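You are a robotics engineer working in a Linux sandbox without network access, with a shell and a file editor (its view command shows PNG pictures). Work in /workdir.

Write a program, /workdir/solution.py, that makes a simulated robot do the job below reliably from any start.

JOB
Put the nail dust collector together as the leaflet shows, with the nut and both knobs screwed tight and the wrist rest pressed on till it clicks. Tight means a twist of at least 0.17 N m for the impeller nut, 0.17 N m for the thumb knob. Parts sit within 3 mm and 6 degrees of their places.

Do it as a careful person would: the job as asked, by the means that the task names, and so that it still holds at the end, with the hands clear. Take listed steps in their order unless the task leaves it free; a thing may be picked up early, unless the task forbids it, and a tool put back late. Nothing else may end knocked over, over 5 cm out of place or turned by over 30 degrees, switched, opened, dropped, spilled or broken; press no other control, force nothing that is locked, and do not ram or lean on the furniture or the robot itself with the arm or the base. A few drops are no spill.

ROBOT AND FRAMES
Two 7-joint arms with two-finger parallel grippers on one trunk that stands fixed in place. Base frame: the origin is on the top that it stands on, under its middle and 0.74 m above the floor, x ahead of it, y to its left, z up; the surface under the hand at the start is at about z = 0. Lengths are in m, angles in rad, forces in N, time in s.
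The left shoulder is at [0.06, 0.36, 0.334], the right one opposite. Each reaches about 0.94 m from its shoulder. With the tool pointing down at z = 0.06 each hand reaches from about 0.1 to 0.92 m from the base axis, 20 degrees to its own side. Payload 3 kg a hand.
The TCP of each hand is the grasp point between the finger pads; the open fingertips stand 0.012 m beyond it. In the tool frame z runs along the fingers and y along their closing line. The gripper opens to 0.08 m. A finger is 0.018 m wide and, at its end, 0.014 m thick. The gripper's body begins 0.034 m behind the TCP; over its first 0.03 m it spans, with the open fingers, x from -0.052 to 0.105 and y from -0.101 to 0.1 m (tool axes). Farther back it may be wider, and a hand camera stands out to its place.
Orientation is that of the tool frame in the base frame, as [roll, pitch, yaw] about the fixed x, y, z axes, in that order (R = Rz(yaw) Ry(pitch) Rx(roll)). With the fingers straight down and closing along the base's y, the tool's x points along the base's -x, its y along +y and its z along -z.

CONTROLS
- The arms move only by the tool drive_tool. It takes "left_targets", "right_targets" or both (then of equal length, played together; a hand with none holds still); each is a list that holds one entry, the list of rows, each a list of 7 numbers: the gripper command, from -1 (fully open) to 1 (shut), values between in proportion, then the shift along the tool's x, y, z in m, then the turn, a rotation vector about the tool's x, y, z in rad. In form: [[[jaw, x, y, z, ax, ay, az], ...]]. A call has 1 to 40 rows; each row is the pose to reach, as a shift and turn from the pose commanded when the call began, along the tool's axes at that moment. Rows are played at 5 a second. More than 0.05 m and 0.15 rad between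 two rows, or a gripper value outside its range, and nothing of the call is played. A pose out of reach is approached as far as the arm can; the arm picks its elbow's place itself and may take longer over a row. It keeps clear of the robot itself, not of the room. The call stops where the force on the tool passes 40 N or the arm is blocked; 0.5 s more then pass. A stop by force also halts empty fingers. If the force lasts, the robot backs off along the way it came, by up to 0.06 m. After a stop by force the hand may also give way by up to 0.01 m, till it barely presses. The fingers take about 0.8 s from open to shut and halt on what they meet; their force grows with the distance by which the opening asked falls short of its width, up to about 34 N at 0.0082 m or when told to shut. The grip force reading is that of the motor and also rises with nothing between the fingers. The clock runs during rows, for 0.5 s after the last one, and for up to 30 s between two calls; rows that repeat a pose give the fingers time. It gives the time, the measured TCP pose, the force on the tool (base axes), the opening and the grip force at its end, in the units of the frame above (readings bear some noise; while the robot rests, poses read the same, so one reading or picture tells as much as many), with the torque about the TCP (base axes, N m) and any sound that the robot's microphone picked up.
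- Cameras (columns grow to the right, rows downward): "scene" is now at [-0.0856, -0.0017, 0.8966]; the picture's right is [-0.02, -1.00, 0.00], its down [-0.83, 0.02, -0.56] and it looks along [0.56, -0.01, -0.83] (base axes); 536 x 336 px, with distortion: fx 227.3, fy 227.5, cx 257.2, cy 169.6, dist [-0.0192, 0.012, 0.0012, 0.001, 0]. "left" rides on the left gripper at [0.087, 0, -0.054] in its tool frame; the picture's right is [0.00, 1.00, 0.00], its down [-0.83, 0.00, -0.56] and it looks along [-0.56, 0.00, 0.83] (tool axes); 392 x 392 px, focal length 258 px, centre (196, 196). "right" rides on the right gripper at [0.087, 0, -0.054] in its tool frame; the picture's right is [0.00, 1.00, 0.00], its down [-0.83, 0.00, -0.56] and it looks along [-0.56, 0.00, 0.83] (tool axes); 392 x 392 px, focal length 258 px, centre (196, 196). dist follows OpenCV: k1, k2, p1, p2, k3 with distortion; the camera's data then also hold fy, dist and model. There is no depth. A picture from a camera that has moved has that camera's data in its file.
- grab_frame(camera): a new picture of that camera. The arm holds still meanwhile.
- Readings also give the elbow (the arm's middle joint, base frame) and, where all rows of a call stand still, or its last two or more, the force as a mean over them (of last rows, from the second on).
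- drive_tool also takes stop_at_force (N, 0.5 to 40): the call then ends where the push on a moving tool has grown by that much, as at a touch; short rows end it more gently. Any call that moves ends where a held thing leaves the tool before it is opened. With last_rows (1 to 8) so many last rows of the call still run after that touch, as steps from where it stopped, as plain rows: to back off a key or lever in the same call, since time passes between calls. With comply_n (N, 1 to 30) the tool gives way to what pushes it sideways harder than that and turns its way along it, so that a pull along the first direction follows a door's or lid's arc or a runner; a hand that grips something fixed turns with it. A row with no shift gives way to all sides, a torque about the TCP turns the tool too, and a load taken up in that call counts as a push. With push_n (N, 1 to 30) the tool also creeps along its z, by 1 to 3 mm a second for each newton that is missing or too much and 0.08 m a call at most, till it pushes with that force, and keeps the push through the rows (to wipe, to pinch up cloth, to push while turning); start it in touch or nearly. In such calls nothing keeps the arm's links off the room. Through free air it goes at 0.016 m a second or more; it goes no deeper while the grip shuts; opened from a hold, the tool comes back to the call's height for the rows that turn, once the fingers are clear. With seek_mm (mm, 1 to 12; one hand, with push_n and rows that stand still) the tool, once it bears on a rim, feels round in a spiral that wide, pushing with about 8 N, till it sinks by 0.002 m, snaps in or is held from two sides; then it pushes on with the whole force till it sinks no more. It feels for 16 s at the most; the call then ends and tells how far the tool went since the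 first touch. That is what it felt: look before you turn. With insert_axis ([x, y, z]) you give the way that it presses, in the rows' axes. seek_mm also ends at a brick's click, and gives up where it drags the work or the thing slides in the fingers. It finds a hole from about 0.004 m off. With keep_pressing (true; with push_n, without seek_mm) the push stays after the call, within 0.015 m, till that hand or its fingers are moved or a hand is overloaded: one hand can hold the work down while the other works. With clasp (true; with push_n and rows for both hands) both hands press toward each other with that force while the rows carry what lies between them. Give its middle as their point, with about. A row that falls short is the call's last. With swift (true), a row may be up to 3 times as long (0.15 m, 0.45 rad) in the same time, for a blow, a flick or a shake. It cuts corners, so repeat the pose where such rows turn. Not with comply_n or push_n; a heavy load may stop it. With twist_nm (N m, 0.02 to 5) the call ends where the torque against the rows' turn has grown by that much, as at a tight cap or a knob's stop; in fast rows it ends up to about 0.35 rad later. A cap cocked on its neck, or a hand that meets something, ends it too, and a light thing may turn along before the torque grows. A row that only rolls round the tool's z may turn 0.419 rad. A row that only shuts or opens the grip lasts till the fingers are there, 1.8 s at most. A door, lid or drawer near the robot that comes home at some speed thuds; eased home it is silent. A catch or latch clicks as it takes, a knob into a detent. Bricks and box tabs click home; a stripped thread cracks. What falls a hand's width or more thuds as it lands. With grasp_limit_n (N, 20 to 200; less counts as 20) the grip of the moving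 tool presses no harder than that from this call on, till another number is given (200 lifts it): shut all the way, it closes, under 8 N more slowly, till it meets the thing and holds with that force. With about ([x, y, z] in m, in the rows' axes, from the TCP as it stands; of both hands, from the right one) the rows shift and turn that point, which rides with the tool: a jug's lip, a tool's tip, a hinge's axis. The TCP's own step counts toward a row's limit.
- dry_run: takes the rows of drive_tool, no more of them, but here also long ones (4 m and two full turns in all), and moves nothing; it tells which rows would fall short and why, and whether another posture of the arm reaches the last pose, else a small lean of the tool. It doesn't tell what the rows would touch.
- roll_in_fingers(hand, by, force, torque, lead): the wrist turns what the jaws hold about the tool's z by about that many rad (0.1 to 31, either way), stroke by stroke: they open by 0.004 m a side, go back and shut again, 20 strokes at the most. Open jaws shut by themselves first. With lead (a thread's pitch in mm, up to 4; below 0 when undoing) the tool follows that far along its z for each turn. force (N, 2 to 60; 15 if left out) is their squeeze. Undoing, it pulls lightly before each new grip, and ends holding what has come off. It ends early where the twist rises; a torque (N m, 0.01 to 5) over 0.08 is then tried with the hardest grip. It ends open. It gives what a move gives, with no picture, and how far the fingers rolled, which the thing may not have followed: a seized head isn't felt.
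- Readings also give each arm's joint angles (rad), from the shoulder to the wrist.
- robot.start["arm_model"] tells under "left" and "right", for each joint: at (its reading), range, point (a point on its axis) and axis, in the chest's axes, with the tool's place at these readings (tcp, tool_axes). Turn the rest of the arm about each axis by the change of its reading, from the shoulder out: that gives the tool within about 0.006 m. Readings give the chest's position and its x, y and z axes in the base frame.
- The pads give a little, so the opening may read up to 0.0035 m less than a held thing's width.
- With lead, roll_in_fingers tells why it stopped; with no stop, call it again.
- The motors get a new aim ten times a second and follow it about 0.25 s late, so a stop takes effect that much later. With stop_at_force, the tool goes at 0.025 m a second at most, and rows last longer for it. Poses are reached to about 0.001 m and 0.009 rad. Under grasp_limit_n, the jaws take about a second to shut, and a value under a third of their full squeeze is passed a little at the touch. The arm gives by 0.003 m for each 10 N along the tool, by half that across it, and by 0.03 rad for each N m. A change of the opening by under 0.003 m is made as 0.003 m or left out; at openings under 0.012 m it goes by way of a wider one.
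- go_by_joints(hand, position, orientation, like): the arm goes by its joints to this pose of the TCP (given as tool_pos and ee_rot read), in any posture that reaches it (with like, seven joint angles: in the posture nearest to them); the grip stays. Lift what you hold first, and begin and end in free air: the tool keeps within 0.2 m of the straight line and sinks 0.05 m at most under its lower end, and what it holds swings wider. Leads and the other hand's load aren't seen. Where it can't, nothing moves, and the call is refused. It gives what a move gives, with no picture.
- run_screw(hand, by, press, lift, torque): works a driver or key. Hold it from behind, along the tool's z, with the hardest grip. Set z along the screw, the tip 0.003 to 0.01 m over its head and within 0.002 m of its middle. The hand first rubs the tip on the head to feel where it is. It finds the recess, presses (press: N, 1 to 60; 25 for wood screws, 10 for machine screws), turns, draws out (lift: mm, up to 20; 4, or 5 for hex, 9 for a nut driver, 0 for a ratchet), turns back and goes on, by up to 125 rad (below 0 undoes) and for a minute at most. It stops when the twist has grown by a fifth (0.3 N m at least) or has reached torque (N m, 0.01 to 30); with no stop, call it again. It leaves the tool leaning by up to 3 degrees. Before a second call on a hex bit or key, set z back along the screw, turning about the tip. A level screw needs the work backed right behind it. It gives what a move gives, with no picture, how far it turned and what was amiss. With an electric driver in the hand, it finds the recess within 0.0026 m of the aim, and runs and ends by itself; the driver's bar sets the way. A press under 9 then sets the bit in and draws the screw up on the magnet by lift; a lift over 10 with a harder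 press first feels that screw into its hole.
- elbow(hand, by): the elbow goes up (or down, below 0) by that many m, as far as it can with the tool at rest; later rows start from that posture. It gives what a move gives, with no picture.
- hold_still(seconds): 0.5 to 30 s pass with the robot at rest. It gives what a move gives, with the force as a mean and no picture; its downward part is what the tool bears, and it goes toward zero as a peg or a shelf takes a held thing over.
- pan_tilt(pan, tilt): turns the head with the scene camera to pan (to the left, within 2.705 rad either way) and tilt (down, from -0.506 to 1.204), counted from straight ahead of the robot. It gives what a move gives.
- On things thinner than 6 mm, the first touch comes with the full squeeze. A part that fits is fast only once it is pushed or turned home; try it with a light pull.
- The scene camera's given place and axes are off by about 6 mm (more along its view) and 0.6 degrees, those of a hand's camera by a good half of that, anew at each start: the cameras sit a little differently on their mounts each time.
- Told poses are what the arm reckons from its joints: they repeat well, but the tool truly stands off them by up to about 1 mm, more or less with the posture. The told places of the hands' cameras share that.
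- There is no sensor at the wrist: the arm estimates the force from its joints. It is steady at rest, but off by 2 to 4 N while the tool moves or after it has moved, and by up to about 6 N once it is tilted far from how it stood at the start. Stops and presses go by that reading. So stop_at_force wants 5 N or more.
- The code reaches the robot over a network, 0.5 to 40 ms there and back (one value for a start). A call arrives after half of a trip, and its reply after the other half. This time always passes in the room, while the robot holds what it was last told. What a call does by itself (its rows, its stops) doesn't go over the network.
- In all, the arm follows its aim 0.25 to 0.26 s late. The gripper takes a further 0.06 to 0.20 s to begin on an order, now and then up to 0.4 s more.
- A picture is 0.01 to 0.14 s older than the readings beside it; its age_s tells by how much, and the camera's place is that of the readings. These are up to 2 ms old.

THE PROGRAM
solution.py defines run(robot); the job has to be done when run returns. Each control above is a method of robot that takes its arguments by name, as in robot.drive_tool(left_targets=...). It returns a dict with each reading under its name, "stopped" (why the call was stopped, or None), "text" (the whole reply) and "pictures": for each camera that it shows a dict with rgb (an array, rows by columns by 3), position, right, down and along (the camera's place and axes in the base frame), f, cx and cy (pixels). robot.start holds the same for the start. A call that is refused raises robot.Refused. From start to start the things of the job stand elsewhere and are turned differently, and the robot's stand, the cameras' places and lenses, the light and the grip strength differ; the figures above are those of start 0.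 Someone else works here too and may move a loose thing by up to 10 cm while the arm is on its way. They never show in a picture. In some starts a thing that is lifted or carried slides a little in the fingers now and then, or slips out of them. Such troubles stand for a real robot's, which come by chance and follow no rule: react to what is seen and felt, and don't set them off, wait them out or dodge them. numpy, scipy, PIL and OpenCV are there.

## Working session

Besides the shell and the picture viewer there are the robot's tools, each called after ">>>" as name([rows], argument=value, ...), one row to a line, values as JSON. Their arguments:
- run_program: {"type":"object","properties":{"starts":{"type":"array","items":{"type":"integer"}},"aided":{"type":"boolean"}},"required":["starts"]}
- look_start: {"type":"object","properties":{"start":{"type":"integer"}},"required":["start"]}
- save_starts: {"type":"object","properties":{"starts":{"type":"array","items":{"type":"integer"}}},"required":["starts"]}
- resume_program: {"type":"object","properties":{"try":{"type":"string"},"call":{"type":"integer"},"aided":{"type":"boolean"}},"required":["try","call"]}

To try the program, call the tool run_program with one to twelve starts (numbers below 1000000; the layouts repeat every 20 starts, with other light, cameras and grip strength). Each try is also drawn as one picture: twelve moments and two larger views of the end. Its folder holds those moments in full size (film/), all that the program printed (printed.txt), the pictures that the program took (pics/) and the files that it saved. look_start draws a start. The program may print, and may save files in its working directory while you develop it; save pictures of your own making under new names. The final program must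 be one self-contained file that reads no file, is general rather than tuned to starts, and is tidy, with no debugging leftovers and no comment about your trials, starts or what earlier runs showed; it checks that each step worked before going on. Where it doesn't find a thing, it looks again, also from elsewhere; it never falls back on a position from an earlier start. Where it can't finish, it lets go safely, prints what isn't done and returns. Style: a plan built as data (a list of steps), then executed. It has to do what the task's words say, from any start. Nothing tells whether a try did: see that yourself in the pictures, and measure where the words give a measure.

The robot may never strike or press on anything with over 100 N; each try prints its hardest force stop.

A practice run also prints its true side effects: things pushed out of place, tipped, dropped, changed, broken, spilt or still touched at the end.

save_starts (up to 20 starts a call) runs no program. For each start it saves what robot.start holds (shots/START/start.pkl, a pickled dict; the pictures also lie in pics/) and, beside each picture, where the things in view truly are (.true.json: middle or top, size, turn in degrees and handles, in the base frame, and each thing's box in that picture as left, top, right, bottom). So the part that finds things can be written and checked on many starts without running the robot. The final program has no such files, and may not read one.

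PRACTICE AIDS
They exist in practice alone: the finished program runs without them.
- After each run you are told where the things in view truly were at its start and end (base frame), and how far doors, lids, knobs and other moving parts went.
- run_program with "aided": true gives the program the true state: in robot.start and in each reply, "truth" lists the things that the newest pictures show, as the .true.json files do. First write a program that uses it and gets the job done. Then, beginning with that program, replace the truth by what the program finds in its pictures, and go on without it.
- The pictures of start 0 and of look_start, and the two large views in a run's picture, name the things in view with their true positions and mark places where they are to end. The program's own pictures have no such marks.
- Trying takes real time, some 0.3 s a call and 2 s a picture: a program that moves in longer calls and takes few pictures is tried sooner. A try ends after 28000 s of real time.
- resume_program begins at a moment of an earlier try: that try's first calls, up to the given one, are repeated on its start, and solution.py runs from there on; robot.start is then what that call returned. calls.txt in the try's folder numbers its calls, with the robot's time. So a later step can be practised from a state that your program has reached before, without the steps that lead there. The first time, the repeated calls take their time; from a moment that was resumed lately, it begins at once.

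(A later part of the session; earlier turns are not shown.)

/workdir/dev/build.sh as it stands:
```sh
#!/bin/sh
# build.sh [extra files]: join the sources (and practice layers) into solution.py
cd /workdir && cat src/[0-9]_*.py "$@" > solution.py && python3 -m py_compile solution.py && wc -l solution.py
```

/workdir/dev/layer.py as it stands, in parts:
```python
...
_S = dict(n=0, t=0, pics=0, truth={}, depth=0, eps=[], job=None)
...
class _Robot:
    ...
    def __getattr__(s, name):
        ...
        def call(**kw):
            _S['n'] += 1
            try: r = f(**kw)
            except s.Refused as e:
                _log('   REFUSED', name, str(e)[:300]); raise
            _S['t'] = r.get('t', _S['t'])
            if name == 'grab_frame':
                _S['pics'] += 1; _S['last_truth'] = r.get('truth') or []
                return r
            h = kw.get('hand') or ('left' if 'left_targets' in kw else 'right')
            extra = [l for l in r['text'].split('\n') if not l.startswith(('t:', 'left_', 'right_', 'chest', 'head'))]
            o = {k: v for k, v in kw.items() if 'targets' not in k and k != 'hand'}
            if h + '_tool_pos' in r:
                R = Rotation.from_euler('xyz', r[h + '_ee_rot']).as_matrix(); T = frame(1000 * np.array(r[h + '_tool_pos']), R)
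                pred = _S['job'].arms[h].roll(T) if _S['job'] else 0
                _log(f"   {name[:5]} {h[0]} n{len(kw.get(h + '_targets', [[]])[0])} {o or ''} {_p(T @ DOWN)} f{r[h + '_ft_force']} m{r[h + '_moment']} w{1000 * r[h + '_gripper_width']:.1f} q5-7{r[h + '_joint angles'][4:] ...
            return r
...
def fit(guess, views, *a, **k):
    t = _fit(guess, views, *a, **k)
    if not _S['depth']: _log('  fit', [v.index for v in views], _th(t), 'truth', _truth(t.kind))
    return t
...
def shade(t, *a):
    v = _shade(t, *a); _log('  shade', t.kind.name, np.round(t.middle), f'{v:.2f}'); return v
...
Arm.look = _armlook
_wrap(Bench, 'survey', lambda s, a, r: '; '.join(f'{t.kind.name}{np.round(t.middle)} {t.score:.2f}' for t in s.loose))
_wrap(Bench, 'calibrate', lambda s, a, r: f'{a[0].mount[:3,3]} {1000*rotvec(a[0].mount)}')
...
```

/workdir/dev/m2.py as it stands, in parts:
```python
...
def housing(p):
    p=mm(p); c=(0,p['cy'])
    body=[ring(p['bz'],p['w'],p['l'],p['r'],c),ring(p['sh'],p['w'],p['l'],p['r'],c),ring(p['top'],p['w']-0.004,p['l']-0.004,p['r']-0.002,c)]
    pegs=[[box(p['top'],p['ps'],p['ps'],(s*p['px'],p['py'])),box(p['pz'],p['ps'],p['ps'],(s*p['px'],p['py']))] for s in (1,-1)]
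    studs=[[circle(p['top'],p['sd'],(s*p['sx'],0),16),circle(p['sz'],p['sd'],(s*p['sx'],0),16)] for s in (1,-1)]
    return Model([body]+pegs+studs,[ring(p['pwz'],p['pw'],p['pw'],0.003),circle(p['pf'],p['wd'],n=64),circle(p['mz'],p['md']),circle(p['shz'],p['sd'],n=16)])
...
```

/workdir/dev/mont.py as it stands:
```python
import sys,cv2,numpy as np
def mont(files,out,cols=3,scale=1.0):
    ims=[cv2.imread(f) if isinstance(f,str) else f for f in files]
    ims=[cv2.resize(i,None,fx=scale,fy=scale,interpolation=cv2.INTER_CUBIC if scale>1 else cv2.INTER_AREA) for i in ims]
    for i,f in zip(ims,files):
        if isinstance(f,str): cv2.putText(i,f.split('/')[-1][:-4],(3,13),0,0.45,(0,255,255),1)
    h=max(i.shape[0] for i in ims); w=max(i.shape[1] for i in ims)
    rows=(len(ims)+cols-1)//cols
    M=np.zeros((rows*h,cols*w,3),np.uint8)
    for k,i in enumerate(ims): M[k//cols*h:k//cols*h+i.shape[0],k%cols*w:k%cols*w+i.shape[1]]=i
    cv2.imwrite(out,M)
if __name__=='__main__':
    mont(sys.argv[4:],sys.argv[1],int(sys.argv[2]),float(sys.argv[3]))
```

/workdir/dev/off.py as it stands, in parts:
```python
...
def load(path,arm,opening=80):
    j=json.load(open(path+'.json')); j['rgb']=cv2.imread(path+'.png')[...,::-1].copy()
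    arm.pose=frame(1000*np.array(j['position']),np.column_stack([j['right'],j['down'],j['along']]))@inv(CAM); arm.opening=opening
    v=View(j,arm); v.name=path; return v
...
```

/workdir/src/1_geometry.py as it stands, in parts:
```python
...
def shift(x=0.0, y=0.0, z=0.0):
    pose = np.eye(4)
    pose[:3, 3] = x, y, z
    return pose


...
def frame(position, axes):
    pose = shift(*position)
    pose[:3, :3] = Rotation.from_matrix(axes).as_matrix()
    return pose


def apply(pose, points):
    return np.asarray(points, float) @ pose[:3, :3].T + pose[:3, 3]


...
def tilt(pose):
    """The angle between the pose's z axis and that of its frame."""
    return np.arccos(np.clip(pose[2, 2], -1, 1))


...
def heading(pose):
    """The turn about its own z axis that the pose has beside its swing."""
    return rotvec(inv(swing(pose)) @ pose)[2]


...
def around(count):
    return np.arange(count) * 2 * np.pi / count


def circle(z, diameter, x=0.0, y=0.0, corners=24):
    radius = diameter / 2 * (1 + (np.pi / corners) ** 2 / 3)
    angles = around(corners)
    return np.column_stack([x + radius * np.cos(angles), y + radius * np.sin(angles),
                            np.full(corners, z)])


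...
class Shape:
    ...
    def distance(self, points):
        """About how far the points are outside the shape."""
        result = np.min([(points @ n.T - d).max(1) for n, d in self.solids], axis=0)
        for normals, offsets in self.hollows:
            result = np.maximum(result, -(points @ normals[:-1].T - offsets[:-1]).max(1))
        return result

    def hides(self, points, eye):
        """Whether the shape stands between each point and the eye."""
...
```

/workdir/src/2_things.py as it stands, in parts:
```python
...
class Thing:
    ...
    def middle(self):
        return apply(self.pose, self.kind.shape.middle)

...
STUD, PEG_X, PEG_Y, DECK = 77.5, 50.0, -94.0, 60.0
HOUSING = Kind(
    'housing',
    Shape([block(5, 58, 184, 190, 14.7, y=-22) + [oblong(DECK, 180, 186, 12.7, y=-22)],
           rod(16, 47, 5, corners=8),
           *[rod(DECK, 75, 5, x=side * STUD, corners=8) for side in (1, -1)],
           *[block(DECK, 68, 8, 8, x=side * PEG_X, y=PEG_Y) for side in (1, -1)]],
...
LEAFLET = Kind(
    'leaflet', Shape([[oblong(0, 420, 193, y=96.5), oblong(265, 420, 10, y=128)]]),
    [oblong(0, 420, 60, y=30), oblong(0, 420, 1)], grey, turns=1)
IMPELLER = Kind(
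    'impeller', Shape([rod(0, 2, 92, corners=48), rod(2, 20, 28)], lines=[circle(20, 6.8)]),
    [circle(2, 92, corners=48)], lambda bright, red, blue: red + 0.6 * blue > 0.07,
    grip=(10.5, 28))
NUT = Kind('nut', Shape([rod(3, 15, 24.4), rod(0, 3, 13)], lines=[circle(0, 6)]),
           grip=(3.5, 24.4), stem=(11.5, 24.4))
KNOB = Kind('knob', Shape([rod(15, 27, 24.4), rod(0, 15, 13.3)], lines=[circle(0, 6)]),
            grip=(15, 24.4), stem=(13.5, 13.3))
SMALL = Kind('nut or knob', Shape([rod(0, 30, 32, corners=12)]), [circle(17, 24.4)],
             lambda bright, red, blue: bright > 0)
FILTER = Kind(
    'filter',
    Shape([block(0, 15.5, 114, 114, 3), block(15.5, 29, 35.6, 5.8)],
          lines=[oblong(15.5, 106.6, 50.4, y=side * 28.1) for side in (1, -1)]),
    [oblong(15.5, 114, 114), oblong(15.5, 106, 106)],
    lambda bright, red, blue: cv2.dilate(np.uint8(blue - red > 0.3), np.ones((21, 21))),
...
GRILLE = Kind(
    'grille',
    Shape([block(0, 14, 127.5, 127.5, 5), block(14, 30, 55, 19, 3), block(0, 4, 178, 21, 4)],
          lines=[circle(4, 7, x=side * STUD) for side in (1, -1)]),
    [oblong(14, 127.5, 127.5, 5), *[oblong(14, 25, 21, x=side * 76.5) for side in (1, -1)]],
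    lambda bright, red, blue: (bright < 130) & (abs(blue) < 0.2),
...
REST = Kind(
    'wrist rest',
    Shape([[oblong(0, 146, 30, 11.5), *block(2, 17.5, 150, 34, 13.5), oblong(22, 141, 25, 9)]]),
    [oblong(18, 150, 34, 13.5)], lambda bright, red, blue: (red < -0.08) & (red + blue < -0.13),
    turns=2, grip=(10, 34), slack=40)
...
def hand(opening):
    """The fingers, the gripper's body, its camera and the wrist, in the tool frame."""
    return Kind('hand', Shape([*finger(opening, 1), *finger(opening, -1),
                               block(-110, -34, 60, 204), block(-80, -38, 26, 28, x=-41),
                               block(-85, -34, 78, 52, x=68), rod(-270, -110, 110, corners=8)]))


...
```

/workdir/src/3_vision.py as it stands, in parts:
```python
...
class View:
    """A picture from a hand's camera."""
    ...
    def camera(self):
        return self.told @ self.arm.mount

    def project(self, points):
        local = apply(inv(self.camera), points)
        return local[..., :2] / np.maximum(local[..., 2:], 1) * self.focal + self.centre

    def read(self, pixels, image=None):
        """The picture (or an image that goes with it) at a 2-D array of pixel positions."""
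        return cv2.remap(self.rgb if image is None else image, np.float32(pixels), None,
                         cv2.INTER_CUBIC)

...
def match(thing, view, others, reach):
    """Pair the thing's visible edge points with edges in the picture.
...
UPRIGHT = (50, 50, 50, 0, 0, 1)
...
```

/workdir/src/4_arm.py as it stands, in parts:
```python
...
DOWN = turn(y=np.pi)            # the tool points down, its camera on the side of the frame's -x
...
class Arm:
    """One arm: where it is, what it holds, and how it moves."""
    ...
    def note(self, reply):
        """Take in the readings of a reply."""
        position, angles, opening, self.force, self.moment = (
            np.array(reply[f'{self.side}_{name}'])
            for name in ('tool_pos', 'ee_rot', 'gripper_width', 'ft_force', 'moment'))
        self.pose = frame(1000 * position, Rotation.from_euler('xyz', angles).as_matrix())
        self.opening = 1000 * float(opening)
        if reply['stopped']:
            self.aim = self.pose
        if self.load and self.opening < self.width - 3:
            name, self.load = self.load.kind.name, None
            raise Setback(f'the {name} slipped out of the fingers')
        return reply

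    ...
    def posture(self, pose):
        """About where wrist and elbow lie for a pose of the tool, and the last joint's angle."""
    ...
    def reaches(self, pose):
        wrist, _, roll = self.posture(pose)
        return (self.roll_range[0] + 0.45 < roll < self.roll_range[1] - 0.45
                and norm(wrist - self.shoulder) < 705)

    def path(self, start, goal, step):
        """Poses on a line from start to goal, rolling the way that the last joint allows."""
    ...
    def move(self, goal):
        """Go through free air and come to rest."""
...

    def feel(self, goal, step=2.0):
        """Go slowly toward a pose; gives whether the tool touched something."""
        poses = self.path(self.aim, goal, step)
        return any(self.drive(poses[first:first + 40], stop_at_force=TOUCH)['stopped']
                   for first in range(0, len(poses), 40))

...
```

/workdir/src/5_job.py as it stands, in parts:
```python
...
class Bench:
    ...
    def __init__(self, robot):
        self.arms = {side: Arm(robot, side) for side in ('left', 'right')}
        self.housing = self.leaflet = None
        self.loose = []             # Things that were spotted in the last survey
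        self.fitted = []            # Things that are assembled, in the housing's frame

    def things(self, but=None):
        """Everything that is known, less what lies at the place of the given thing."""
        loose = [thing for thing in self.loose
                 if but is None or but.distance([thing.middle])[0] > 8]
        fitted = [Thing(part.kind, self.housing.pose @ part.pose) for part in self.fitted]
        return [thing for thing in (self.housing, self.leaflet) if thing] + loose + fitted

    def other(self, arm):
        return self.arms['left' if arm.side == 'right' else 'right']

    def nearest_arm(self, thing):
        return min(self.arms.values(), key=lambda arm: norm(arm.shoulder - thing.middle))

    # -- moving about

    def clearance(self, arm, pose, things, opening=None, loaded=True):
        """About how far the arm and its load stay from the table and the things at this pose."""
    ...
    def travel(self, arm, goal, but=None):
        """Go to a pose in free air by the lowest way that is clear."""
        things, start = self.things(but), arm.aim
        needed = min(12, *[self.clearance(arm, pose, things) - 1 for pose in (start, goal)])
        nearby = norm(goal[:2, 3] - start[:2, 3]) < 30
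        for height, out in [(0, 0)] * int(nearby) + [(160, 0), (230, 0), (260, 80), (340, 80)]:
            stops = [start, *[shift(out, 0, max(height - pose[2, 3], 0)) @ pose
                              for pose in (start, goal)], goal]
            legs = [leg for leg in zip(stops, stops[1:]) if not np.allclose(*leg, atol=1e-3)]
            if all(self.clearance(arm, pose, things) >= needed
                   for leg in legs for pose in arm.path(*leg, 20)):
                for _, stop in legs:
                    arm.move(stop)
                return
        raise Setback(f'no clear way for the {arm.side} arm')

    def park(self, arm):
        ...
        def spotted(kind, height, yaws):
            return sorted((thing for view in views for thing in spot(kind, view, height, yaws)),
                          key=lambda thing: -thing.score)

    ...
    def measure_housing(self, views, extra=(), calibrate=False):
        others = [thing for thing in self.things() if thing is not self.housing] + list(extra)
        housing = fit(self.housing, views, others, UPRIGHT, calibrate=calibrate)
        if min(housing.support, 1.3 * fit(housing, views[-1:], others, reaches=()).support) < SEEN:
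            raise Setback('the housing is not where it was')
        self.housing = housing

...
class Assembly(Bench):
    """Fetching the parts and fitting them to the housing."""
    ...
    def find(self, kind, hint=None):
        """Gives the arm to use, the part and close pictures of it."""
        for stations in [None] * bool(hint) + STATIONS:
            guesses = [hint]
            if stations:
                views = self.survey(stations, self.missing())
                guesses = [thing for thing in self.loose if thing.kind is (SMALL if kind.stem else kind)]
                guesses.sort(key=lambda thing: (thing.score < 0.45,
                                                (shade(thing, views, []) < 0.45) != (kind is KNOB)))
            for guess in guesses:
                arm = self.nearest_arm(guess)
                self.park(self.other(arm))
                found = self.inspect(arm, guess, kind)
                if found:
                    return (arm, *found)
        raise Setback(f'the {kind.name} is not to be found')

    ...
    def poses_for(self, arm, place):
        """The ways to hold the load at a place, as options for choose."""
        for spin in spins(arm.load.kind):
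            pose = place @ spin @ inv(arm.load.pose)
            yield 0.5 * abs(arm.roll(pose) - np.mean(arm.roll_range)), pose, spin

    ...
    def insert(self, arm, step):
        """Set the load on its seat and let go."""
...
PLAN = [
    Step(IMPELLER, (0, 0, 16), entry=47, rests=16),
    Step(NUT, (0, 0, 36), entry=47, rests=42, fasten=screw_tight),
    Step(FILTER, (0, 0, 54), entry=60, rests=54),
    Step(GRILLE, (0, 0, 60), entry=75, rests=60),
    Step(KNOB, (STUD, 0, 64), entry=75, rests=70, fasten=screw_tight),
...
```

```bash
cd /workdir && cat runs/014_start2/log.txt | sed 's/[a-z]* joints allow[^]]*\]//' | cut -c1-220 | sed -n 62,125p
```

```text
[  55  103.5]   best [19, 20, 21] impeller(502.7 -361.4 14.2 h-0.0 t0.3) mid[ 502.7 -361.4   24.2] sup0.88 sc771.44 | next [] 0.1s truth [([0.502, -0.362, 0.016], -180.0, 0)]
[  55  103.5]  -> inspect impeller(502.7 -361.4 14.2 h-0.0 t0.3) mid[ 502.7 -361.4   24.2] sup0.88 sc771.44
[  55  103.5] pick right impeller(502.7 -361.4 14.2 h-0.0 t0.3) mid[ 502.7 -361.4   24.2] sup0.88 sc771.44 
[  56  104.6]    drive r n2  (503.0 -361.0 76.0 h135.0 t0.1) f[-1.1, 0.2, 0.9] m[-0.19, 0.15, 0.11] w79.9 q5-7[-0.4, 0.354, -2.07]~-2.36 
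[  57  104.6]   fit [19, 20, 21, 22] impeller(502.6 -361.4 14.2 h-0.0 t0.3) mid[ 502.7 -361.3   24.2] sup0.87 sc998.78 truth [([0.502, -0.362, 0.016], -180.0, 0)]
[  57  104.6]   fit [22] impeller(502.6 -361.4 14.2 h-0.0 t0.3) mid[ 502.7 -361.3   24.2] sup0.84 sc240.91 truth [([0.502, -0.362, 0.016], -180.0, 0)]
[  58  106.0]    drive r n2  (503.0 -361.0 76.0 h135.0 t0.1) f[-1.1, 0.2, 0.9] m[-0.21, 0.15, 0.12] w40.1 q5-7[-0.4, 0.354, -2.07]~-2.36 
[  59  107.5]    drive r n5 {'stop_at_force': 7} (502.8 -361.2 56.3 h135.0 t0.1) f[1.8, 0.1, -0.5] m[-0.32, 0.42, 0.01] w40.1 q5-7[-0.48, 0.314, -2.012]~-2.36 
[  60  108.6]    drive r n3 {'stop_at_force': 7} (503.0 -360.9 45.5 h135.0 t0.4) f[1.5, -0.2, -1.1] m[-0.14, 0.26, 0.12] w40.1 q5-7[-0.529, 0.297, -1.969]~-2.34 
[  61  109.6]    drive r n2 {'stop_at_force': 7} (503.2 -361.3 40.9 h135.0 t0.4) f[0.6, 0.2, 0.7] m[-0.15, 0.16, 0.15] w40.1 q5-7[-0.545, 0.288, -1.957]~-2.34 
[  62  110.5]    drive r n2 {'stop_at_force': 7} (502.7 -361.0 36.5 h135.0 t0.7) f[-0.4, -0.3, 1.2] m[-0.17, -0.04, 0.03] w40.1 q5-7[-0.539, 0.291, -1.965]~-2.36 
[  63  111.8]    drive r n2  (502.7 -360.9 36.4 h135.0 t0.7) f[-0.3, -0.3, 1.2] m[-0.17, -0.04, 0.04] w26.6 q5-7[-0.539, 0.291, -1.963]~-2.36 
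[  64  112.7]    drive r n2  (501.9 -361.6 66.6 h135.1 t0.4) f[0.6, -2.2, -0.6] m[0.11, 0.17, -0.19] w26.6 q5-7[-0.438, 0.344, -2.044]~-2.36 
[  64  112.7]  -> pick True load (0.5 0.0 22.2 h0.0 t0.5)
[  64  112.7] insert right impeller
[  65  114.2]    drive r n4  (502.2 -360.6 159.7 h135.1 t0.5) f[0.2, -1.1, -1.7] m[-0.03, 0.31, -0.26] w26.6 q5-7[-0.002, 0.565, -2.358]~-2.36 
[  66  117.2]    drive r n9  (537.6 -58.9 160.3 h164.9 t0.2) f[1.0, 0.0, -2.8] m[-0.18, 0.21, -0.2] w26.6 q5-7[-0.452, 0.742, -2.007]~-2.32 
[  67  118.2]    drive r n3  (537.8 -57.7 104.7 h164.9 t0.2) f[-0.8, 0.1, 0.1] m[-0.12, 0.05, 0.01] w0.0 q5-7[-0.574, 0.654, -1.927]~-2.32  | stopped in row 3 (right hand): the held thing left the tool; the commanded pos
[  67  118.2] SETBACK the impeller slipped out of the fingers
[  67  118.2] let_go
[  68  119.1]    drive l n2  (469.6 469.3 330.3 h-0.2 t0.3) f[0.9, 1.3, 1.4] m[-0.12, 0.06, -0.14] w79.9 q5-7[-0.115, 1.056, -0.171]~-0.26 
[  69  120.8]    drive r n2  (537.9 -57.2 144.1 h164.9 t0.2) f[-0.3, -0.3, 1.7] m[0.05, -0.11, -0.04] w0.0 q5-7[-0.489, 0.716, -1.981]~-2.31 
[  70  121.7]    drive r n2  (537.8 -57.5 159.0 h164.8 t0.2) f[2.1, -2.3, -0.7] m[0.16, 0.5, -0.09] w0.0 q5-7[-0.456, 0.74, -2.004]~-2.31 
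[  71  126.3]    drive r n20  (472.9 -450.6 321.2 h7.8 t0.1) f[-0.1, -2.7, 0.0] m[0.12, 0.25, -0.18] w0.0 q5-7[0.271, 1.052, -0.571]~-0.35 
[  72  127.2]    drive r n2  (470.3 -469.5 328.7 h0.3 t0.0) f[-0.1, 0.6, 0.7] m[-0.16, 0.06, -0.12] w0.0 q5-7[0.262, 1.072, -0.478]~-0.27 
[  72  127.2] carry_out impeller
[  72  127.2] survey  
[  73  128.9]    drive l n2  (470.9 468.5 330.2 h-0.2 t0.3) f[0.4, 1.0, 1.3] m[-0.11, 0.08, -0.01] w79.9 q5-7[-0.113, 1.056, -0.169]~-0.26 
[  74  130.8]    drive l n7  (590.3 287.0 347.0 h0.1 t34.1) f[0.7, 3.9, 2.0] m[-0.42, 0.07, 0.25] w79.9 q5-7[0.084, 1.862, 0.093]~0.12 
[  76  132.8]    drive l n7  (469.3 470.6 330.8 h-0.2 t0.2) f[1.9, -0.3, 0.8] m[0.12, 0.1, 0.07] w79.9 q5-7[-0.106, 1.051, -0.182]~-0.27 
[  77  134.3]    drive r n2  (470.3 -469.9 329.0 h0.0 t0.0) f[-1.7, -0.3, -1.1] m[-0.1, 0.25, -0.17] w79.9 q5-7[0.26, 1.072, -0.473]~-0.26 
[  78  137.3]    drive r n12  (560.7 -59.6 346.0 h0.0 t34.0) f[-0.4, -0.9, 0.6] m[-0.01, 0.09, -0.2] w79.9 q5-7[-0.145, 1.84, 0.74]~0.50 
[  80  139.6]    drive r n9  (590.6 -350.7 347.0 h-0.2 t34.0) f[-0.3, -0.2, 0.5] m[-0.19, 0.22, -0.07] w79.9 q5-7[-0.241, 1.888, 0.243]~0.02 
[  82  141.4]    drive r n6  (470.4 -470.2 329.9 h-0.2 t0.2) f[1.4, 1.3, -1.5] m[-0.26, 0.37, -0.11] w79.9 q5-7[0.335, 1.089, -0.531]~-0.26 
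[  82  141.4]   best [23, 24, 25] housing(537.5 -58.9 0.0 h96.1 t0.0) mid[559.4 -56.5  40. ] sup0.49 sc145.30 | next sup0.34 sc-6 t0 0.1s truth [([0.555, -0.058, 0.038], 96.0, 0)]
[  82  141.4]   best [23, 24, 25] leaflet(346.5 -133.6 0.0 h82.2 t0.0) mid[ 250.8 -120.5  132.5] sup0.53 sc44.53 | next sup0.51 sc41 t0 0.0s truth []
[  82  141.4]  -> survey impeller[532. -58.  70.] 0.57; filter[441. 340.  18.] 0.77; grille[600. 280.  18.] 0.55; wrist rest[ 647. -256.   14.] 0.88; nut or knob[ 419. -370.   18.] 0.70; nut or knob[ 429. -221.   18.] 0.
[  82  141.4]   shade impeller [532. -58.  70.] 0.48
[  82  141.4] inspect right impeller(532.2 -57.6 60.0 h0.0 t0.0) mid[532.2 -57.6  70. ] sup0.00 sc0.57 impeller
[  83  153.6]    drive r n13  (532.4 -57.0 158.9 h-15.0 t0.1) f[1.2, 0.8, -0.6] m[-0.27, 0.14, -0.16] w79.9 q5-7[0.661, 0.813, 0.387]~0.83 
[  84  154.6]    drive r n2  (532.5 -58.3 143.1 h-15.0 t0.1) f[0.0, 0.2, -0.7] m[-0.1, 0.3, 0.05] w79.9 q5-7[0.7, 0.791, 0.361]~0.83 
[  86  157.7]    drive r n13  (532.7 -57.9 143.3 h75.0 t0.2) f[1.1, -0.1, 0.2] m[-0.21, 0.31, -0.12] w79.9 q5-7[0.44, 0.695, -1.04]~-0.74 
[  88  160.9]    drive r n13  (532.2 -57.3 143.0 h165.3 t0.1) f[-0.3, -0.5, -2.0] m[-0.15, 0.14, -0.06] w79.9 q5-7[0.405, 0.688, -2.594]~-2.32 
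[  89  160.9]   best [26, 27, 28] impeller(530.5 -58.0 65.8 h-0.1 t3.8) mid[529.9 -57.7  75.8] sup0.40 sc61.23 | next [] 0.1s truth [([0.517, -0.057, 0.048], -120.0, 38)]
[  89  160.9]  -> inspect None
[  89  160.9] survey  
[  90  162.0]    drive l n2  (470.0 470.7 330.5 h-0.2 t0.2) f[1.6, 0.6, 1.2] m[-0.1, 0.2, -0.01] w79.9 q5-7[-0.106, 1.052, -0.182]~-0.27 
[  91  163.7]    drive l n6  (479.6 420.0 348.7 h-0.1 t34.3) f[1.2, 2.3, 0.6] m[-0.23, 0.31, 0.01] w79.9 q5-7[-0.065, 1.747, -0.103]~-0.11 
[  93  166.4]    drive l n10  (660.1 139.5 348.3 h-0.1 t34.3) f[-0.4, 3.3, 1.1] m[-0.34, -0.07, 0.11] w79.9 q5-7[0.178, 2.154, 0.349]~0.39 
[  95  169.3]    drive l n11  (470.0 471.0 330.7 h-0.1 t0.0) f[3.1, 0.3, 1.9] m[0.01, 0.23, 0.16] w79.9 q5-7[-0.124, 1.054, -0.166]~-0.27 
[  96  170.3]    drive r n2  (532.3 -58.0 143.1 h165.2 t0.1) f[0.0, 0.9, -0.2] m[-0.25, 0.11, 0.09] w79.9 q5-7[0.407, 0.688, -2.594]~-2.32 
[  97  171.2]    drive r n2  (532.4 -58.0 159.2 h165.2 t0.1) f[-0.7, -2.0, -1.6] m[0.11, 0.15, -0.09] w79.9 q5-7[0.374, 0.717, -2.571]~-2.32 
[  98  175.8]    drive r n20  (634.9 -155.4 308.7 h32.9 t27.5) f[-2.0, 1.2, -0.7] m[-0.29, -0.07, -0.08] w79.9 q5-7[0.634, 1.887, -0.595]~-0.26 
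[  99  177.5]    drive r n6  (661.2 -180.1 346.5 h0.2 t34.2) f[-1.6, -0.3, -1.1] m[0.01, 0.18, -0.21] w79.9 q5-7[0.768, 2.244, 0.002]~0.31 
[ 101  180.1]    drive r n10  (481.4 -480.3 346.5 h0.3 t34.2) f[0.0, -1.2, -0.5] m[0.02, 0.47, -0.06] w79.9 q5-7[0.178, 1.747, -0.545]~-0.23 
[ 103  181.9]    drive r n6  (470.0 -469.8 328.9 h0.2 t0.1) f[0.1, 0.0, -0.2] m[-0.07, 0.01, 0.1] w79.9 q5-7[0.588, 1.204, -0.74]~-0.27 
[ 103  181.9]   best [29, 30, 31, 32] housing(536.3 -58.4 0.0 h95.8 t0.0) mid[558.2 -56.2  40. ] sup0.42 sc84.63 | next sup0.13 sc-244 t0 0.2s truth [([0.555, -0.058, 0.038], 96.0, 0)]
[ 103  181.9]   best [29, 30, 31, 32] leaflet(344.1 -126.5 0.0 h82.0 t0.0) mid[ 248.5 -113.1  132.5] sup0.63 sc79.15 | next sup0.53 sc53 t0 0.1s truth []
[ 103  181.9]  -> survey impeller[522. -57.  70.] 0.44; filter[442. 341.  18.] 0.83; grille[603. 279.  18.] 0.70; wrist rest[ 644. -259.   14.] 0.93; nut or knob[ 600. -405.   18.] 0.74; nut or knob[ 427. -219.   18.] 0.
[ 103  181.9]   shade impeller [522. -57.  70.] 0.45
[ 103  181.9] inspect right impeller(521.7 -56.6 60.0 h0.0 t0.0) mid[521.7 -56.6  70. ] sup0.00 sc0.44 impeller
[ 104  199.9]    drive r n13  (521.6 -56.6 158.6 h0.2 t0.1) f[-0.8, -1.6, -0.1] m[0.01, -0.18, -0.01] w79.9 q5-7[1.016, 1.03, -0.073]~0.58 
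[ 105  200.8]    drive r n2  (522.2 -56.8 143.0 h0.2 t0.1) f[0.6, -0.4, -1.0] m[-0.28, 0.0, 0.06] w79.9 q5-7[1.042, 1.007, -0.086]~0.58 
[ 107  204.0]    drive r n13  (522.3 -56.5 143.4 h90.2 t0.2) f[-1.1, -0.5, -0.3] m[-0.26, -0.02, -0.01] w79.9 q5-7[0.812, 0.845, -1.532]~-0.99 
```

```bash
cd /workdir && sed -n 249,252p runs/014_start12/log.txt | sed 's/[a-z]* joints allow[^]]*\]//' ; grep -n "pick True\|SETBACK\|w0.0" runs/014_start3/log.txt | cut -c1-200; grep -B3 "pick True" runs/014_start3/log.txt | cut -c1-150;  grep "best.*impeller" runs/014_start3/log.txt | cut -c1-250; ls runs/014_start12 runs/014_start12/film; sed -n 195,201p runs/014_start12/calls.txt
```

```text
[ 197  348.6]    drive r n2 {'stop_at_force': 7} (378.1 -170.2 28.8 h45.1 t0.3) f[-1.3, 0.2, 0.8] m[-0.1, -0.11, -0.08] w39.8 q5-7[1.534, 0.799, -1.241]~-0.26 
[ 198  349.8]    drive r n2 {'stop_at_force': 7} (379.0 -170.6 27.0 h45.0 t0.1) f[-1.5, 1.1, 1.6] m[-0.19, -0.12, 0.05] w39.8 q5-7[1.541, 0.798, -1.244]~-0.25  | stopped in row 2 (right hand): the force on the tool changed by as much as was asked; the commanded pose now l
[ 199  350.4]    drive r n2  (378.9 -170.7 27.0 h45.0 t0.2) f[-0.9, 0.2, 2.3] m[-0.18, -0.06, 0.13] w39.8 q5-7[1.541, 0.798, -1.244]~-0.25  | stops so far: 1, the hardest at 40 N | stopped in row 1 (right hand): the force on the tool passed its limit at 40 N (the readings are from after the
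[ 199  350.4] SETBACK the right arm was stopped: stopped in row 1 (right hand): the force on the tool passed its limit at 40 N (the readings are from after the stop); the commanded pose is now the measured one
75:[  64  111.2]  -> pick True load (-0.6 0.0 24.4 h0.0 t0.3)
89:[  72  121.9] SETBACK there is no room to set the impeller on its seat
95:[  76  130.7]    drive r n4  (512.6 -397.7 58.3 h134.8 t0.2) f[1.1, 0.6, -0.6] m[0.01, 0.24, 0.0] w0.0 q5-7[-0.026, 0.29, -2.414]~-2.43 right joints allow a turn about the tool's z of: [5.236, -1.9
96:[  76  130.7] SETBACK the impeller slipped out of the fingers
[  62  109.2]    drive r n2 {'stop_at_force': 7} (513.5 -397.9 27.9 h135.0 t0.1) f[-1.2, 0.8, 4.6] m[-0.19, 0.06, 0.09] w40.0 q5-7[-0.374, 0.246, -2.1
[  63  110.3]    drive r n2  (514.3 -397.9 27.9 h135.0 t0.3) f[0.1, 1.1, 3.6] m[0.17, -0.04, -0.04] w26.2 q5-7[-0.382, 0.244, -2.154]~-2.43 right join
[  64  111.2]    drive r n2  (513.4 -397.8 55.4 h135.0 t0.5) f[1.7, 0.6, -2.2] m[0.0, 0.39, 0.12] w26.2 q5-7[-0.328, 0.309, -2.196]~-2.42 right joints
[  64  111.2]  -> pick True load (-0.6 0.0 24.4 h0.0 t0.3)
[  55  102.4]   best [19, 20, 21] impeller(513.4 -398.3 3.4 h0.0 t0.0) mid[ 513.4 -398.3   13.4] sup0.88 sc770.38 | next [] 0.1s truth [([0.513, -0.399, 0.016], 102.0, 0)]
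[  72  121.9]   best [23, 24, 25] impeller(-0.6 -0.2 24.5 h0.0 t179.6) mid[-0.5 -0.2 14.5] sup0.86 sc555.61 | next sup0.52 sc195 t170 0.3s truth [([0.467, -0.153, 0.119], -47.0, 0)]
runs/014_start12:
calls.txt
episodes.pkl
film
film.png
log.txt
pics
printed.txt
solution.py

runs/014_start12/film:
00_0s.png
01_30s.png
02_58s.png
03_79s.png
04_108s.png
05_134s.png
06_159s.png
07_203s.png
08_251s.png
09_298s.png
10_383s.png
11_435s.png
195 346.5 s drive_tool
196 347.6 s drive_tool
197 348.6 s drive_tool
198 349.8 s drive_tool
199 350.4 s drive_tool
200 351.3 s drive_tool
201 352.2 s drive_tool
```

View /workdir/runs/014_start12/film.png

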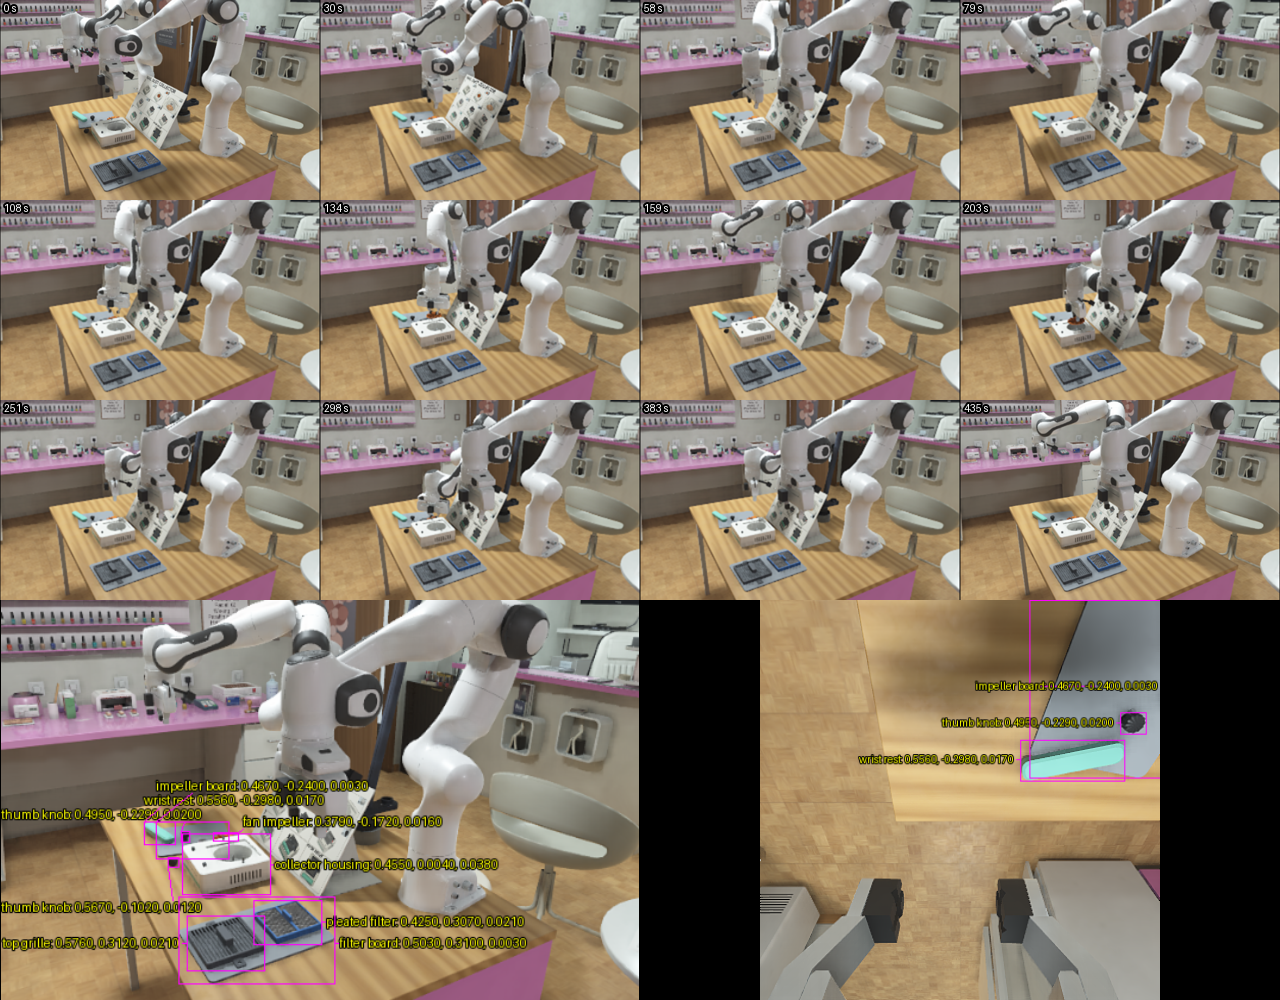

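```bash
cd /workdir && cat > dev/full.py <<'EOF'
"""Offline: the whole program's namespace with a stand-in robot, and replay of logged episodes."""
import sys,json,glob,time,pickle,cv2,numpy as np
sys.path.insert(0,'dev')
from mont import mont
np.set_printoptions(precision=2,suppress=True,linewidth=220)
exec(''.join(open(f).read() for f in sorted(glob.glob('src/[0-9]_*.py'))))
class Dummy:
    start=pickle.load(open('shots/0/start.pkl','rb'))
    Refused=KeyError
KINDS={k.name:k for k in (HOUSING,LEAFLET,IMPELLER,NUT,KNOB,SMALL,FILTER,GRILLE,REST)}
def thing(d): return Thing(KINDS[d['thing']],d['pose'],d['support'],d['score'])
def episodes(run): return pickle.load(open(f'runs/{run}/episodes.pkl','rb'))
def job_for(ep):
    job=Assembly(Dummy,PLAN); T=[thing(d) for d in ep['things']]
    job.housing,job.leaflet=T[:2]; job.loose=T[2:]
    return job
def picture_files(run): return sorted((f for f in glob.glob(f'runs/{run}/pics/*.png') if not f.split('/')[-1].startswith('000_')),key=lambda f:int(f.split('/')[-1].split('_')[0]))
def view_of(run,d,job=None):
    f=picture_files(run)[d['view']-1]; j=json.load(open(f[:-4]+'.json')); j['rgb']=cv2.imread(f)[...,::-1].copy()
    arm=Arm(Dummy,d['side']); arm.pose=arm.aim=d['tool']; arm.opening=d['opening']; arm.mount=d['mount']; arm.eyes=[d['eye']]
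    if d['load']: arm.load=Thing(KINDS[d['load'][0]],d['load'][1])
    v=View(j,arm); v.name=f; v.truth=d['truth']; v.index=d['view']; return v
def P(T): return f"({T[0,3]:.1f} {T[1,3]:.1f} {T[2,3]:.1f} h{np.degrees(heading(T)):.1f} t{np.degrees(tilt(T)):.1f})"
def overlay(v,things,S=2,crop=None,others=()):
    im=cv2.resize(v.rgb.clip(0,255).astype(np.uint8)[...,::-1],None,fx=S,fy=S,interpolation=cv2.INTER_CUBIC); im=(255*(im/255.)**0.8).astype(np.uint8)
    for c in cv2.findContours(cv2.resize(np.uint8(v.free),None,fx=S,fy=S),cv2.RETR_LIST,cv2.CHAIN_APPROX_SIMPLE)[0]: cv2.polylines(im,[c],True,(255,255,0),1)
    for t in things:
        Q,off,sl,cl=match(t,v,[o for o in others if o is not t],2)
        for q,o,c in zip((v.project(Q)+0.5)*S-0.5,off,cl):
            cv2.circle(im,(int(q[0]*16),int(q[1]*16)),14,(0,255,0) if abs(o)<1 and c>.5 else (0,0,255),-1,cv2.LINE_AA,4)
    if crop:
        c=(v.project(things[0].middle)*S).astype(int); h=crop*S//2; im=cv2.copyMakeBorder(im,h,h,h,h,0)[max(c[1],0):max(c[1],0)+2*h,max(c[0],0):max(c[0],0)+2*h]
    return im
EOF
cat > dev/d1.py <<'EOF'
exec(open('dev/full.py').read())
ep=[e for e in episodes('014_start1') if e['name']=='insert'][0]
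job=job_for(ep); arm=job.arms['right']; arm.load=thing(ep['args'][0]['load']); arm.opening=26.5
place=job.housing.pose@shift(0,0,16)
for cost,pose,spin in list(job.poses_for(arm,place))[::3]:
    b=Thing(hand(34),pose)
    H=job.housing
    d1=H.distance(apply(pose,b.kind.shape.points)); d2=b.distance(apply(H.pose,H.kind.shape.points))
    print(P(pose@DOWN),arm.reaches(pose),round(job.clearance(arm,pose,job.things(),34,False),1),round(d1.min(),1),b.kind.shape.points[d1.argmin()],round(d2.min(),1),H.kind.shape.points[d2.argmin()])
EOF
python3 dev/d1.py; ls runs/014_start1/pics | head -12; python3 -c "
import pickle,glob,json
print(sorted({(t['centre'][2]) for f in glob.glob('shots/*/pics/*scene.true.json') for t in (lambda j: j if isinstance(j,list) else j.get('things',j))(json.load(open(f))) if 'housing' in t['name']}))"
```

```text
(508.4 -86.5 38.6 h90.9 t0.2) True -4.2 6.6 [-10.5 -44.  -22. ] -2.2 [-74.87   0.    75.  ]
(508.4 -86.5 38.6 h135.9 t0.2) True -6.4 4.6 [  24.07 -102.    -34.  ] 4.6 [ 54. -90.  68.]
(508.4 -86.5 38.6 h-179.1 t0.2) True -5.6 6.6 [-10.5 -44.  -22. ] -2.4 [-77.5    2.63  75.  ]
(508.4 -86.5 38.6 h-134.1 t0.2) False 0.4 4.6 [ 19.93 102.   -34.  ] 4.6 [-54. -90.  68.]
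(508.4 -86.5 38.6 h-89.1 t0.2) False -4.1 6.6 [-10.5  44.  -22. ] -2.2 [74.87  0.   75.  ]
(508.4 -86.5 38.6 h-44.1 t0.2) True -6.4 4.5 [-30.    95.93 -34.  ] 4.4 [ 52.34 -98.    68.  ]
(508.4 -86.5 38.6 h0.9 t0.2) True -5.4 6.6 [-10.5 -44.  -22. ] -2.4 [-77.5   -2.63  75.  ]
(508.4 -86.5 38.6 h45.9 t0.2) True 0.4 4.5 [-30.   -93.07 -34.  ] 4.5 [-46.   -90.66  68.  ]
000_left.json
000_left.png
000_right.json
000_right.png
000_scene.json
000_scene.png
003_left.json
003_left.png
008_right.json
008_right.png
010_right.json
010_right.png
[0.038]
```

```bash
cd /workdir && for s in 1 2 3 12; do grep -- "-> survey" runs/014_start$s/log.txt | head -2 | cut -c26- | sed 's/nut or knob/S/g'; done; sed -n 1,5p runs/014_start1/calls.txt; ls runs/014_start1/pics | wc -l
```

```text
impeller[ 479. -442.   13.] 0.75; filter[422. 310.  18.] 0.79; grille[628. 288.  18.] 0.69; wrist rest[ 660. -389.   14.] 0.84; S[ 629. -216.   18.] 0.81; S[ 525. -302.   18.] 0.80; S[ 472. -319.   18.] 0.72; S[702. 271.  18.] 0.60; S[554. 307.  18.] 0.51; S[515. -82.  18.] 0.50
impeller[ 476. -440.   13.] 0.74; filter[427. 312.  18.] 0.77; grille[635. 290.  18.] 0.69; wrist rest[ 659. -390.   14.] 0.87; S[ 521. -301.   18.] 0.78; S[ 628. -215.   18.] 0.78; S[ 469. -317.   18.] 0.65; S[708. 269.  18.] 0.55; S[514. -80.  18.] 0.50; S[561. 308.  18.] 0.49
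impeller[ 505. -361.   13.] 0.76; filter[442. 340.  17.] 0.81; grille[598. 283.  18.] 0.60; wrist rest[ 644. -257.   14.] 0.90; S[ 418. -368.   18.] 0.72; S[ 427. -219.   18.] 0.56; S[531. -53.  18.] 0.54; S[604. 356.  18.] 0.52; S[ 603. -395.   18.] 0.48; S[661. 359.  18.] 0.48
impeller[ 505. -362.   13.] 0.78; filter[442. 340.  17.] 0.80; grille[600. 280.  18.] 0.57; wrist rest[ 645. -254.   14.] 0.91; S[ 418. -369.   18.] 0.73; S[ 427. -216.   18.] 0.53; S[605. 355.  18.] 0.53; S[473.  40.  18.] 0.51; S[ 604. -398.   18.] 0.50; S[594. 203.  18.] 0.50
impeller[ 512. -392.   13.] 0.88; filter[466. 218.  18.] 0.81; grille[620. 148.  18.] 0.41; wrist rest[ 631. -410.   14.] 0.93; S[ 557. -260.   18.] 0.82; S[ 644. -533.   18.] 0.75; S[614. 226.  18.] 0.66; S[ 443. -293.   18.] 0.53; S[ 456. -146.   18.] 0.49; S[ 629. -322.   18.] 0.45
impeller[ 511. -399.   13.] 0.91; filter[461. 220.  18.] 0.84; grille[608. 143.  18.] 0.41; wrist rest[ 629. -417.   14.] 0.91; S[ 558. -270.   18.] 0.84; S[ 642. -540.   18.] 0.78; S[614. 225.  18.] 0.59; S[ 445. -302.   18.] 0.55; S[ 477. -177.   75.] 0.47; S[ 460. -152.   18.] 0.47
impeller[ 379. -175.   13.] 0.84; filter[428. 307.  18.] 0.80; grille[579. 312.  18.] 0.62; wrist rest[ 557. -300.   14.] 0.89; S[ 494. -236.   18.] 0.80; S[ 460. -176.   18.] 0.69; S[427.  -2.  18.] 0.58; S[ 571. -109.   18.] 0.57; S[576. 388.  18.] 0.55; S[443. -12.  75.] 0.51
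impeller[ 375. -170.   13.] 0.85; filter[426. 307.  18.] 0.83; grille[575. 312.  18.] 0.66; wrist rest[ 553. -296.   14.] 0.88; S[ 492. -228.   18.] 0.80; S[ 456. -174.   18.] 0.71; S[ 567. -105.   18.] 0.58; S[444.  51.  75.] 0.57; S[573. 388.  18.] 0.55; S[424.   0.  18.] 0.53
1 1.0 s drive_tool
2 2.7 s drive_tool
3 2.7 s grab_frame
4 4.6 s drive_tool
5 5.6 s drive_tool
136
```

```bash
cd /workdir && python3 - <<'EOF'
import re
def sub(f,a,b,n=1):
    s=open(f).read(); assert s.count(a)>=1,(f,a); open(f,'w').write(s.replace(a,b) if n==0 else s.replace(a,b,n))
J='src/5_job.py'; A='src/4_arm.py'
sub(J,"housing = fit(self.housing, views, others, UPRIGHT, calibrate=calibrate)",
"""standing = Thing(HOUSING, shift(z=-self.housing.pose[2, 3]) @ self.housing.pose)
        freedom = (50, 50, 0 if calibrate else 0.3, 0, 0, 1)
        housing = fit(standing, views, others, freedom, calibrate=calibrate)""")
sub(J,"""        self.loose = []             # Things that were spotted in the last survey
""","""        self.loose = []             # Things that were spotted on the table in the last survey
        self.strays = []            # and what might be parts that lie about on the housing
""")
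sub(J,"""        self.loose = []
        for kind in kinds:
            yaws = around(72)[:36] if kind.turns else [0.0]
            found = [thing for thing in spotted(kind, 3, yaws)
                     if self.housing.distance([thing.middle])[0] > 0]
            found += [thing for thing in spotted(kind, DECK, yaws)
                      if self.housing.distance([thing.middle * [1, 1, 0] + [0, 0, 8]])[0] < 0]
            found.sort(key=lambda thing: -thing.score)
            room = 6 if kind is SMALL else 1
            for thing in found:
                eye = min((view.camera[:3, 3] for view in views), key=lambda at: norm(at - thing.middle))
                if room and not any(other.distance([thing.middle])[0] < 5
                                    or other.hides([thing.middle], eye)[0] for other in self.things()):
                    self.loose.append(thing)
                    room -= 1
        return views
""","""        self.loose, self.strays = [], []
        for kind in kinds:
            yaws = around(72)[:36] if kind.turns else [0.0]
            for found, height in ((self.loose, 3), (self.strays, DECK - 10)):
                room = 5 if kind is SMALL else 1
                for thing in spotted(kind, height, yaws):
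                    known = self.loose + self.strays + self.on_housing(self.fitted)
                    if (room and self.over_housing(thing) == (found is self.strays)
                            and all(other.distance([thing.middle])[0] > 5 for other in known
                                    if other.kind is kind or other not in self.strays)):
                        found.append(thing)
                        room -= 1
        return views
""")
sub(J,"""        fitted = [Thing(part.kind, self.housing.pose @ part.pose) for part in self.fitted]
        return [thing for thing in (self.housing, self.leaflet) if thing] + loose + fitted
""","""        fixed = [thing for thing in (self.housing, self.leaflet) if thing]
        return fixed + loose + self.on_housing(self.fitted)

    def on_housing(self, parts):
        return [Thing(part.kind, self.housing.pose @ part.pose) for part in parts]

    def over_housing(self, thing):
        return bool(self.housing.distance([[*thing.middle[:2], 8]])[0] < 0)
""")
sub(J,"""                guesses = [thing for thing in self.loose if thing.kind is (SMALL if kind.stem else kind)]
                guesses.sort(key=lambda thing: (thing.score < 0.45,
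                                                (shade(thing, views, []) < 0.45) != (kind is KNOB)))
""","""                guesses = [thing for thing in self.loose + self.strays
                           if thing.kind is (SMALL if kind.stem else kind)]
                guesses.sort(key=lambda thing: 0.2 * (thing in self.strays) - thing.score + 0.4 * (
                    bool(kind.stem) and (shade(thing, views, []) < 0.45) != (kind is KNOB)))
""")
sub(J,"""                for _, stop in legs:
                    arm.move(stop)
                return
""","""                for _, stop in legs:
                    arm.move(stop)
                    arm.raise_elbow()
                return
""")
sub(A,"""        position, angles, opening, self.force, self.moment = (
            np.array(reply[f'{self.side}_{name}'])
            for name in ('tool_pos', 'ee_rot', 'gripper_width', 'ft_force', 'moment'))
        self.pose = frame(1000 * position, Rotation.from_euler('xyz', angles).as_matrix())
        self.opening = 1000 * float(opening)
""","""        position, angles, opening, elbow, self.force, self.moment = (
            np.array(reply[f'{self.side}_{name}'])
            for name in ('tool_pos', 'ee_rot', 'gripper_width', 'elbow', 'ft_force', 'moment'))
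        self.pose = frame(1000 * position, Rotation.from_euler('xyz', angles).as_matrix())
        self.opening, self.elbow = 1000 * float(opening), 1000 * elbow
""")
sub(A,"""    def feel(self, goal""","""    def raise_elbow(self):
        \"\"\"Bring the elbow back to the top of its circle if it has wandered off.\"\"\"
        highest = self.posture(self.pose)[1]
        if norm(highest - self.elbow) > 90:
            self.note(self.robot.elbow(hand=self.side, by=(highest[2] - self.elbow[2]) / 1000))

    def feel(self, goal""")
L='dev/layer.py'
sub(L,"""if not l.startswith(('t:', 'left_', 'right_', 'chest', 'head'))]""","""if not l.startswith(('t:', 'left_', 'right_', 'chest', 'head', 'left joints', 'right joints'))]""")
sub(L,"""~{pred:.2f}",""","""~{pred:.2f} e{norm(_S['job'].arms[h].posture(T)[1] - 1000 * np.array(r[h + '_elbow'])):.0f}",""")
sub(L,"""for t in s.loose))""","""for t in s.loose + s.strays).replace('nut or knob', 'S'))""")
sub(L,"e[:110] for e in extra","e[:(110 if name == 'drive_tool' else 400)] for e in extra")
EOF
dev/build.sh dev/layer.py
```

```text
1207 solution.py
```

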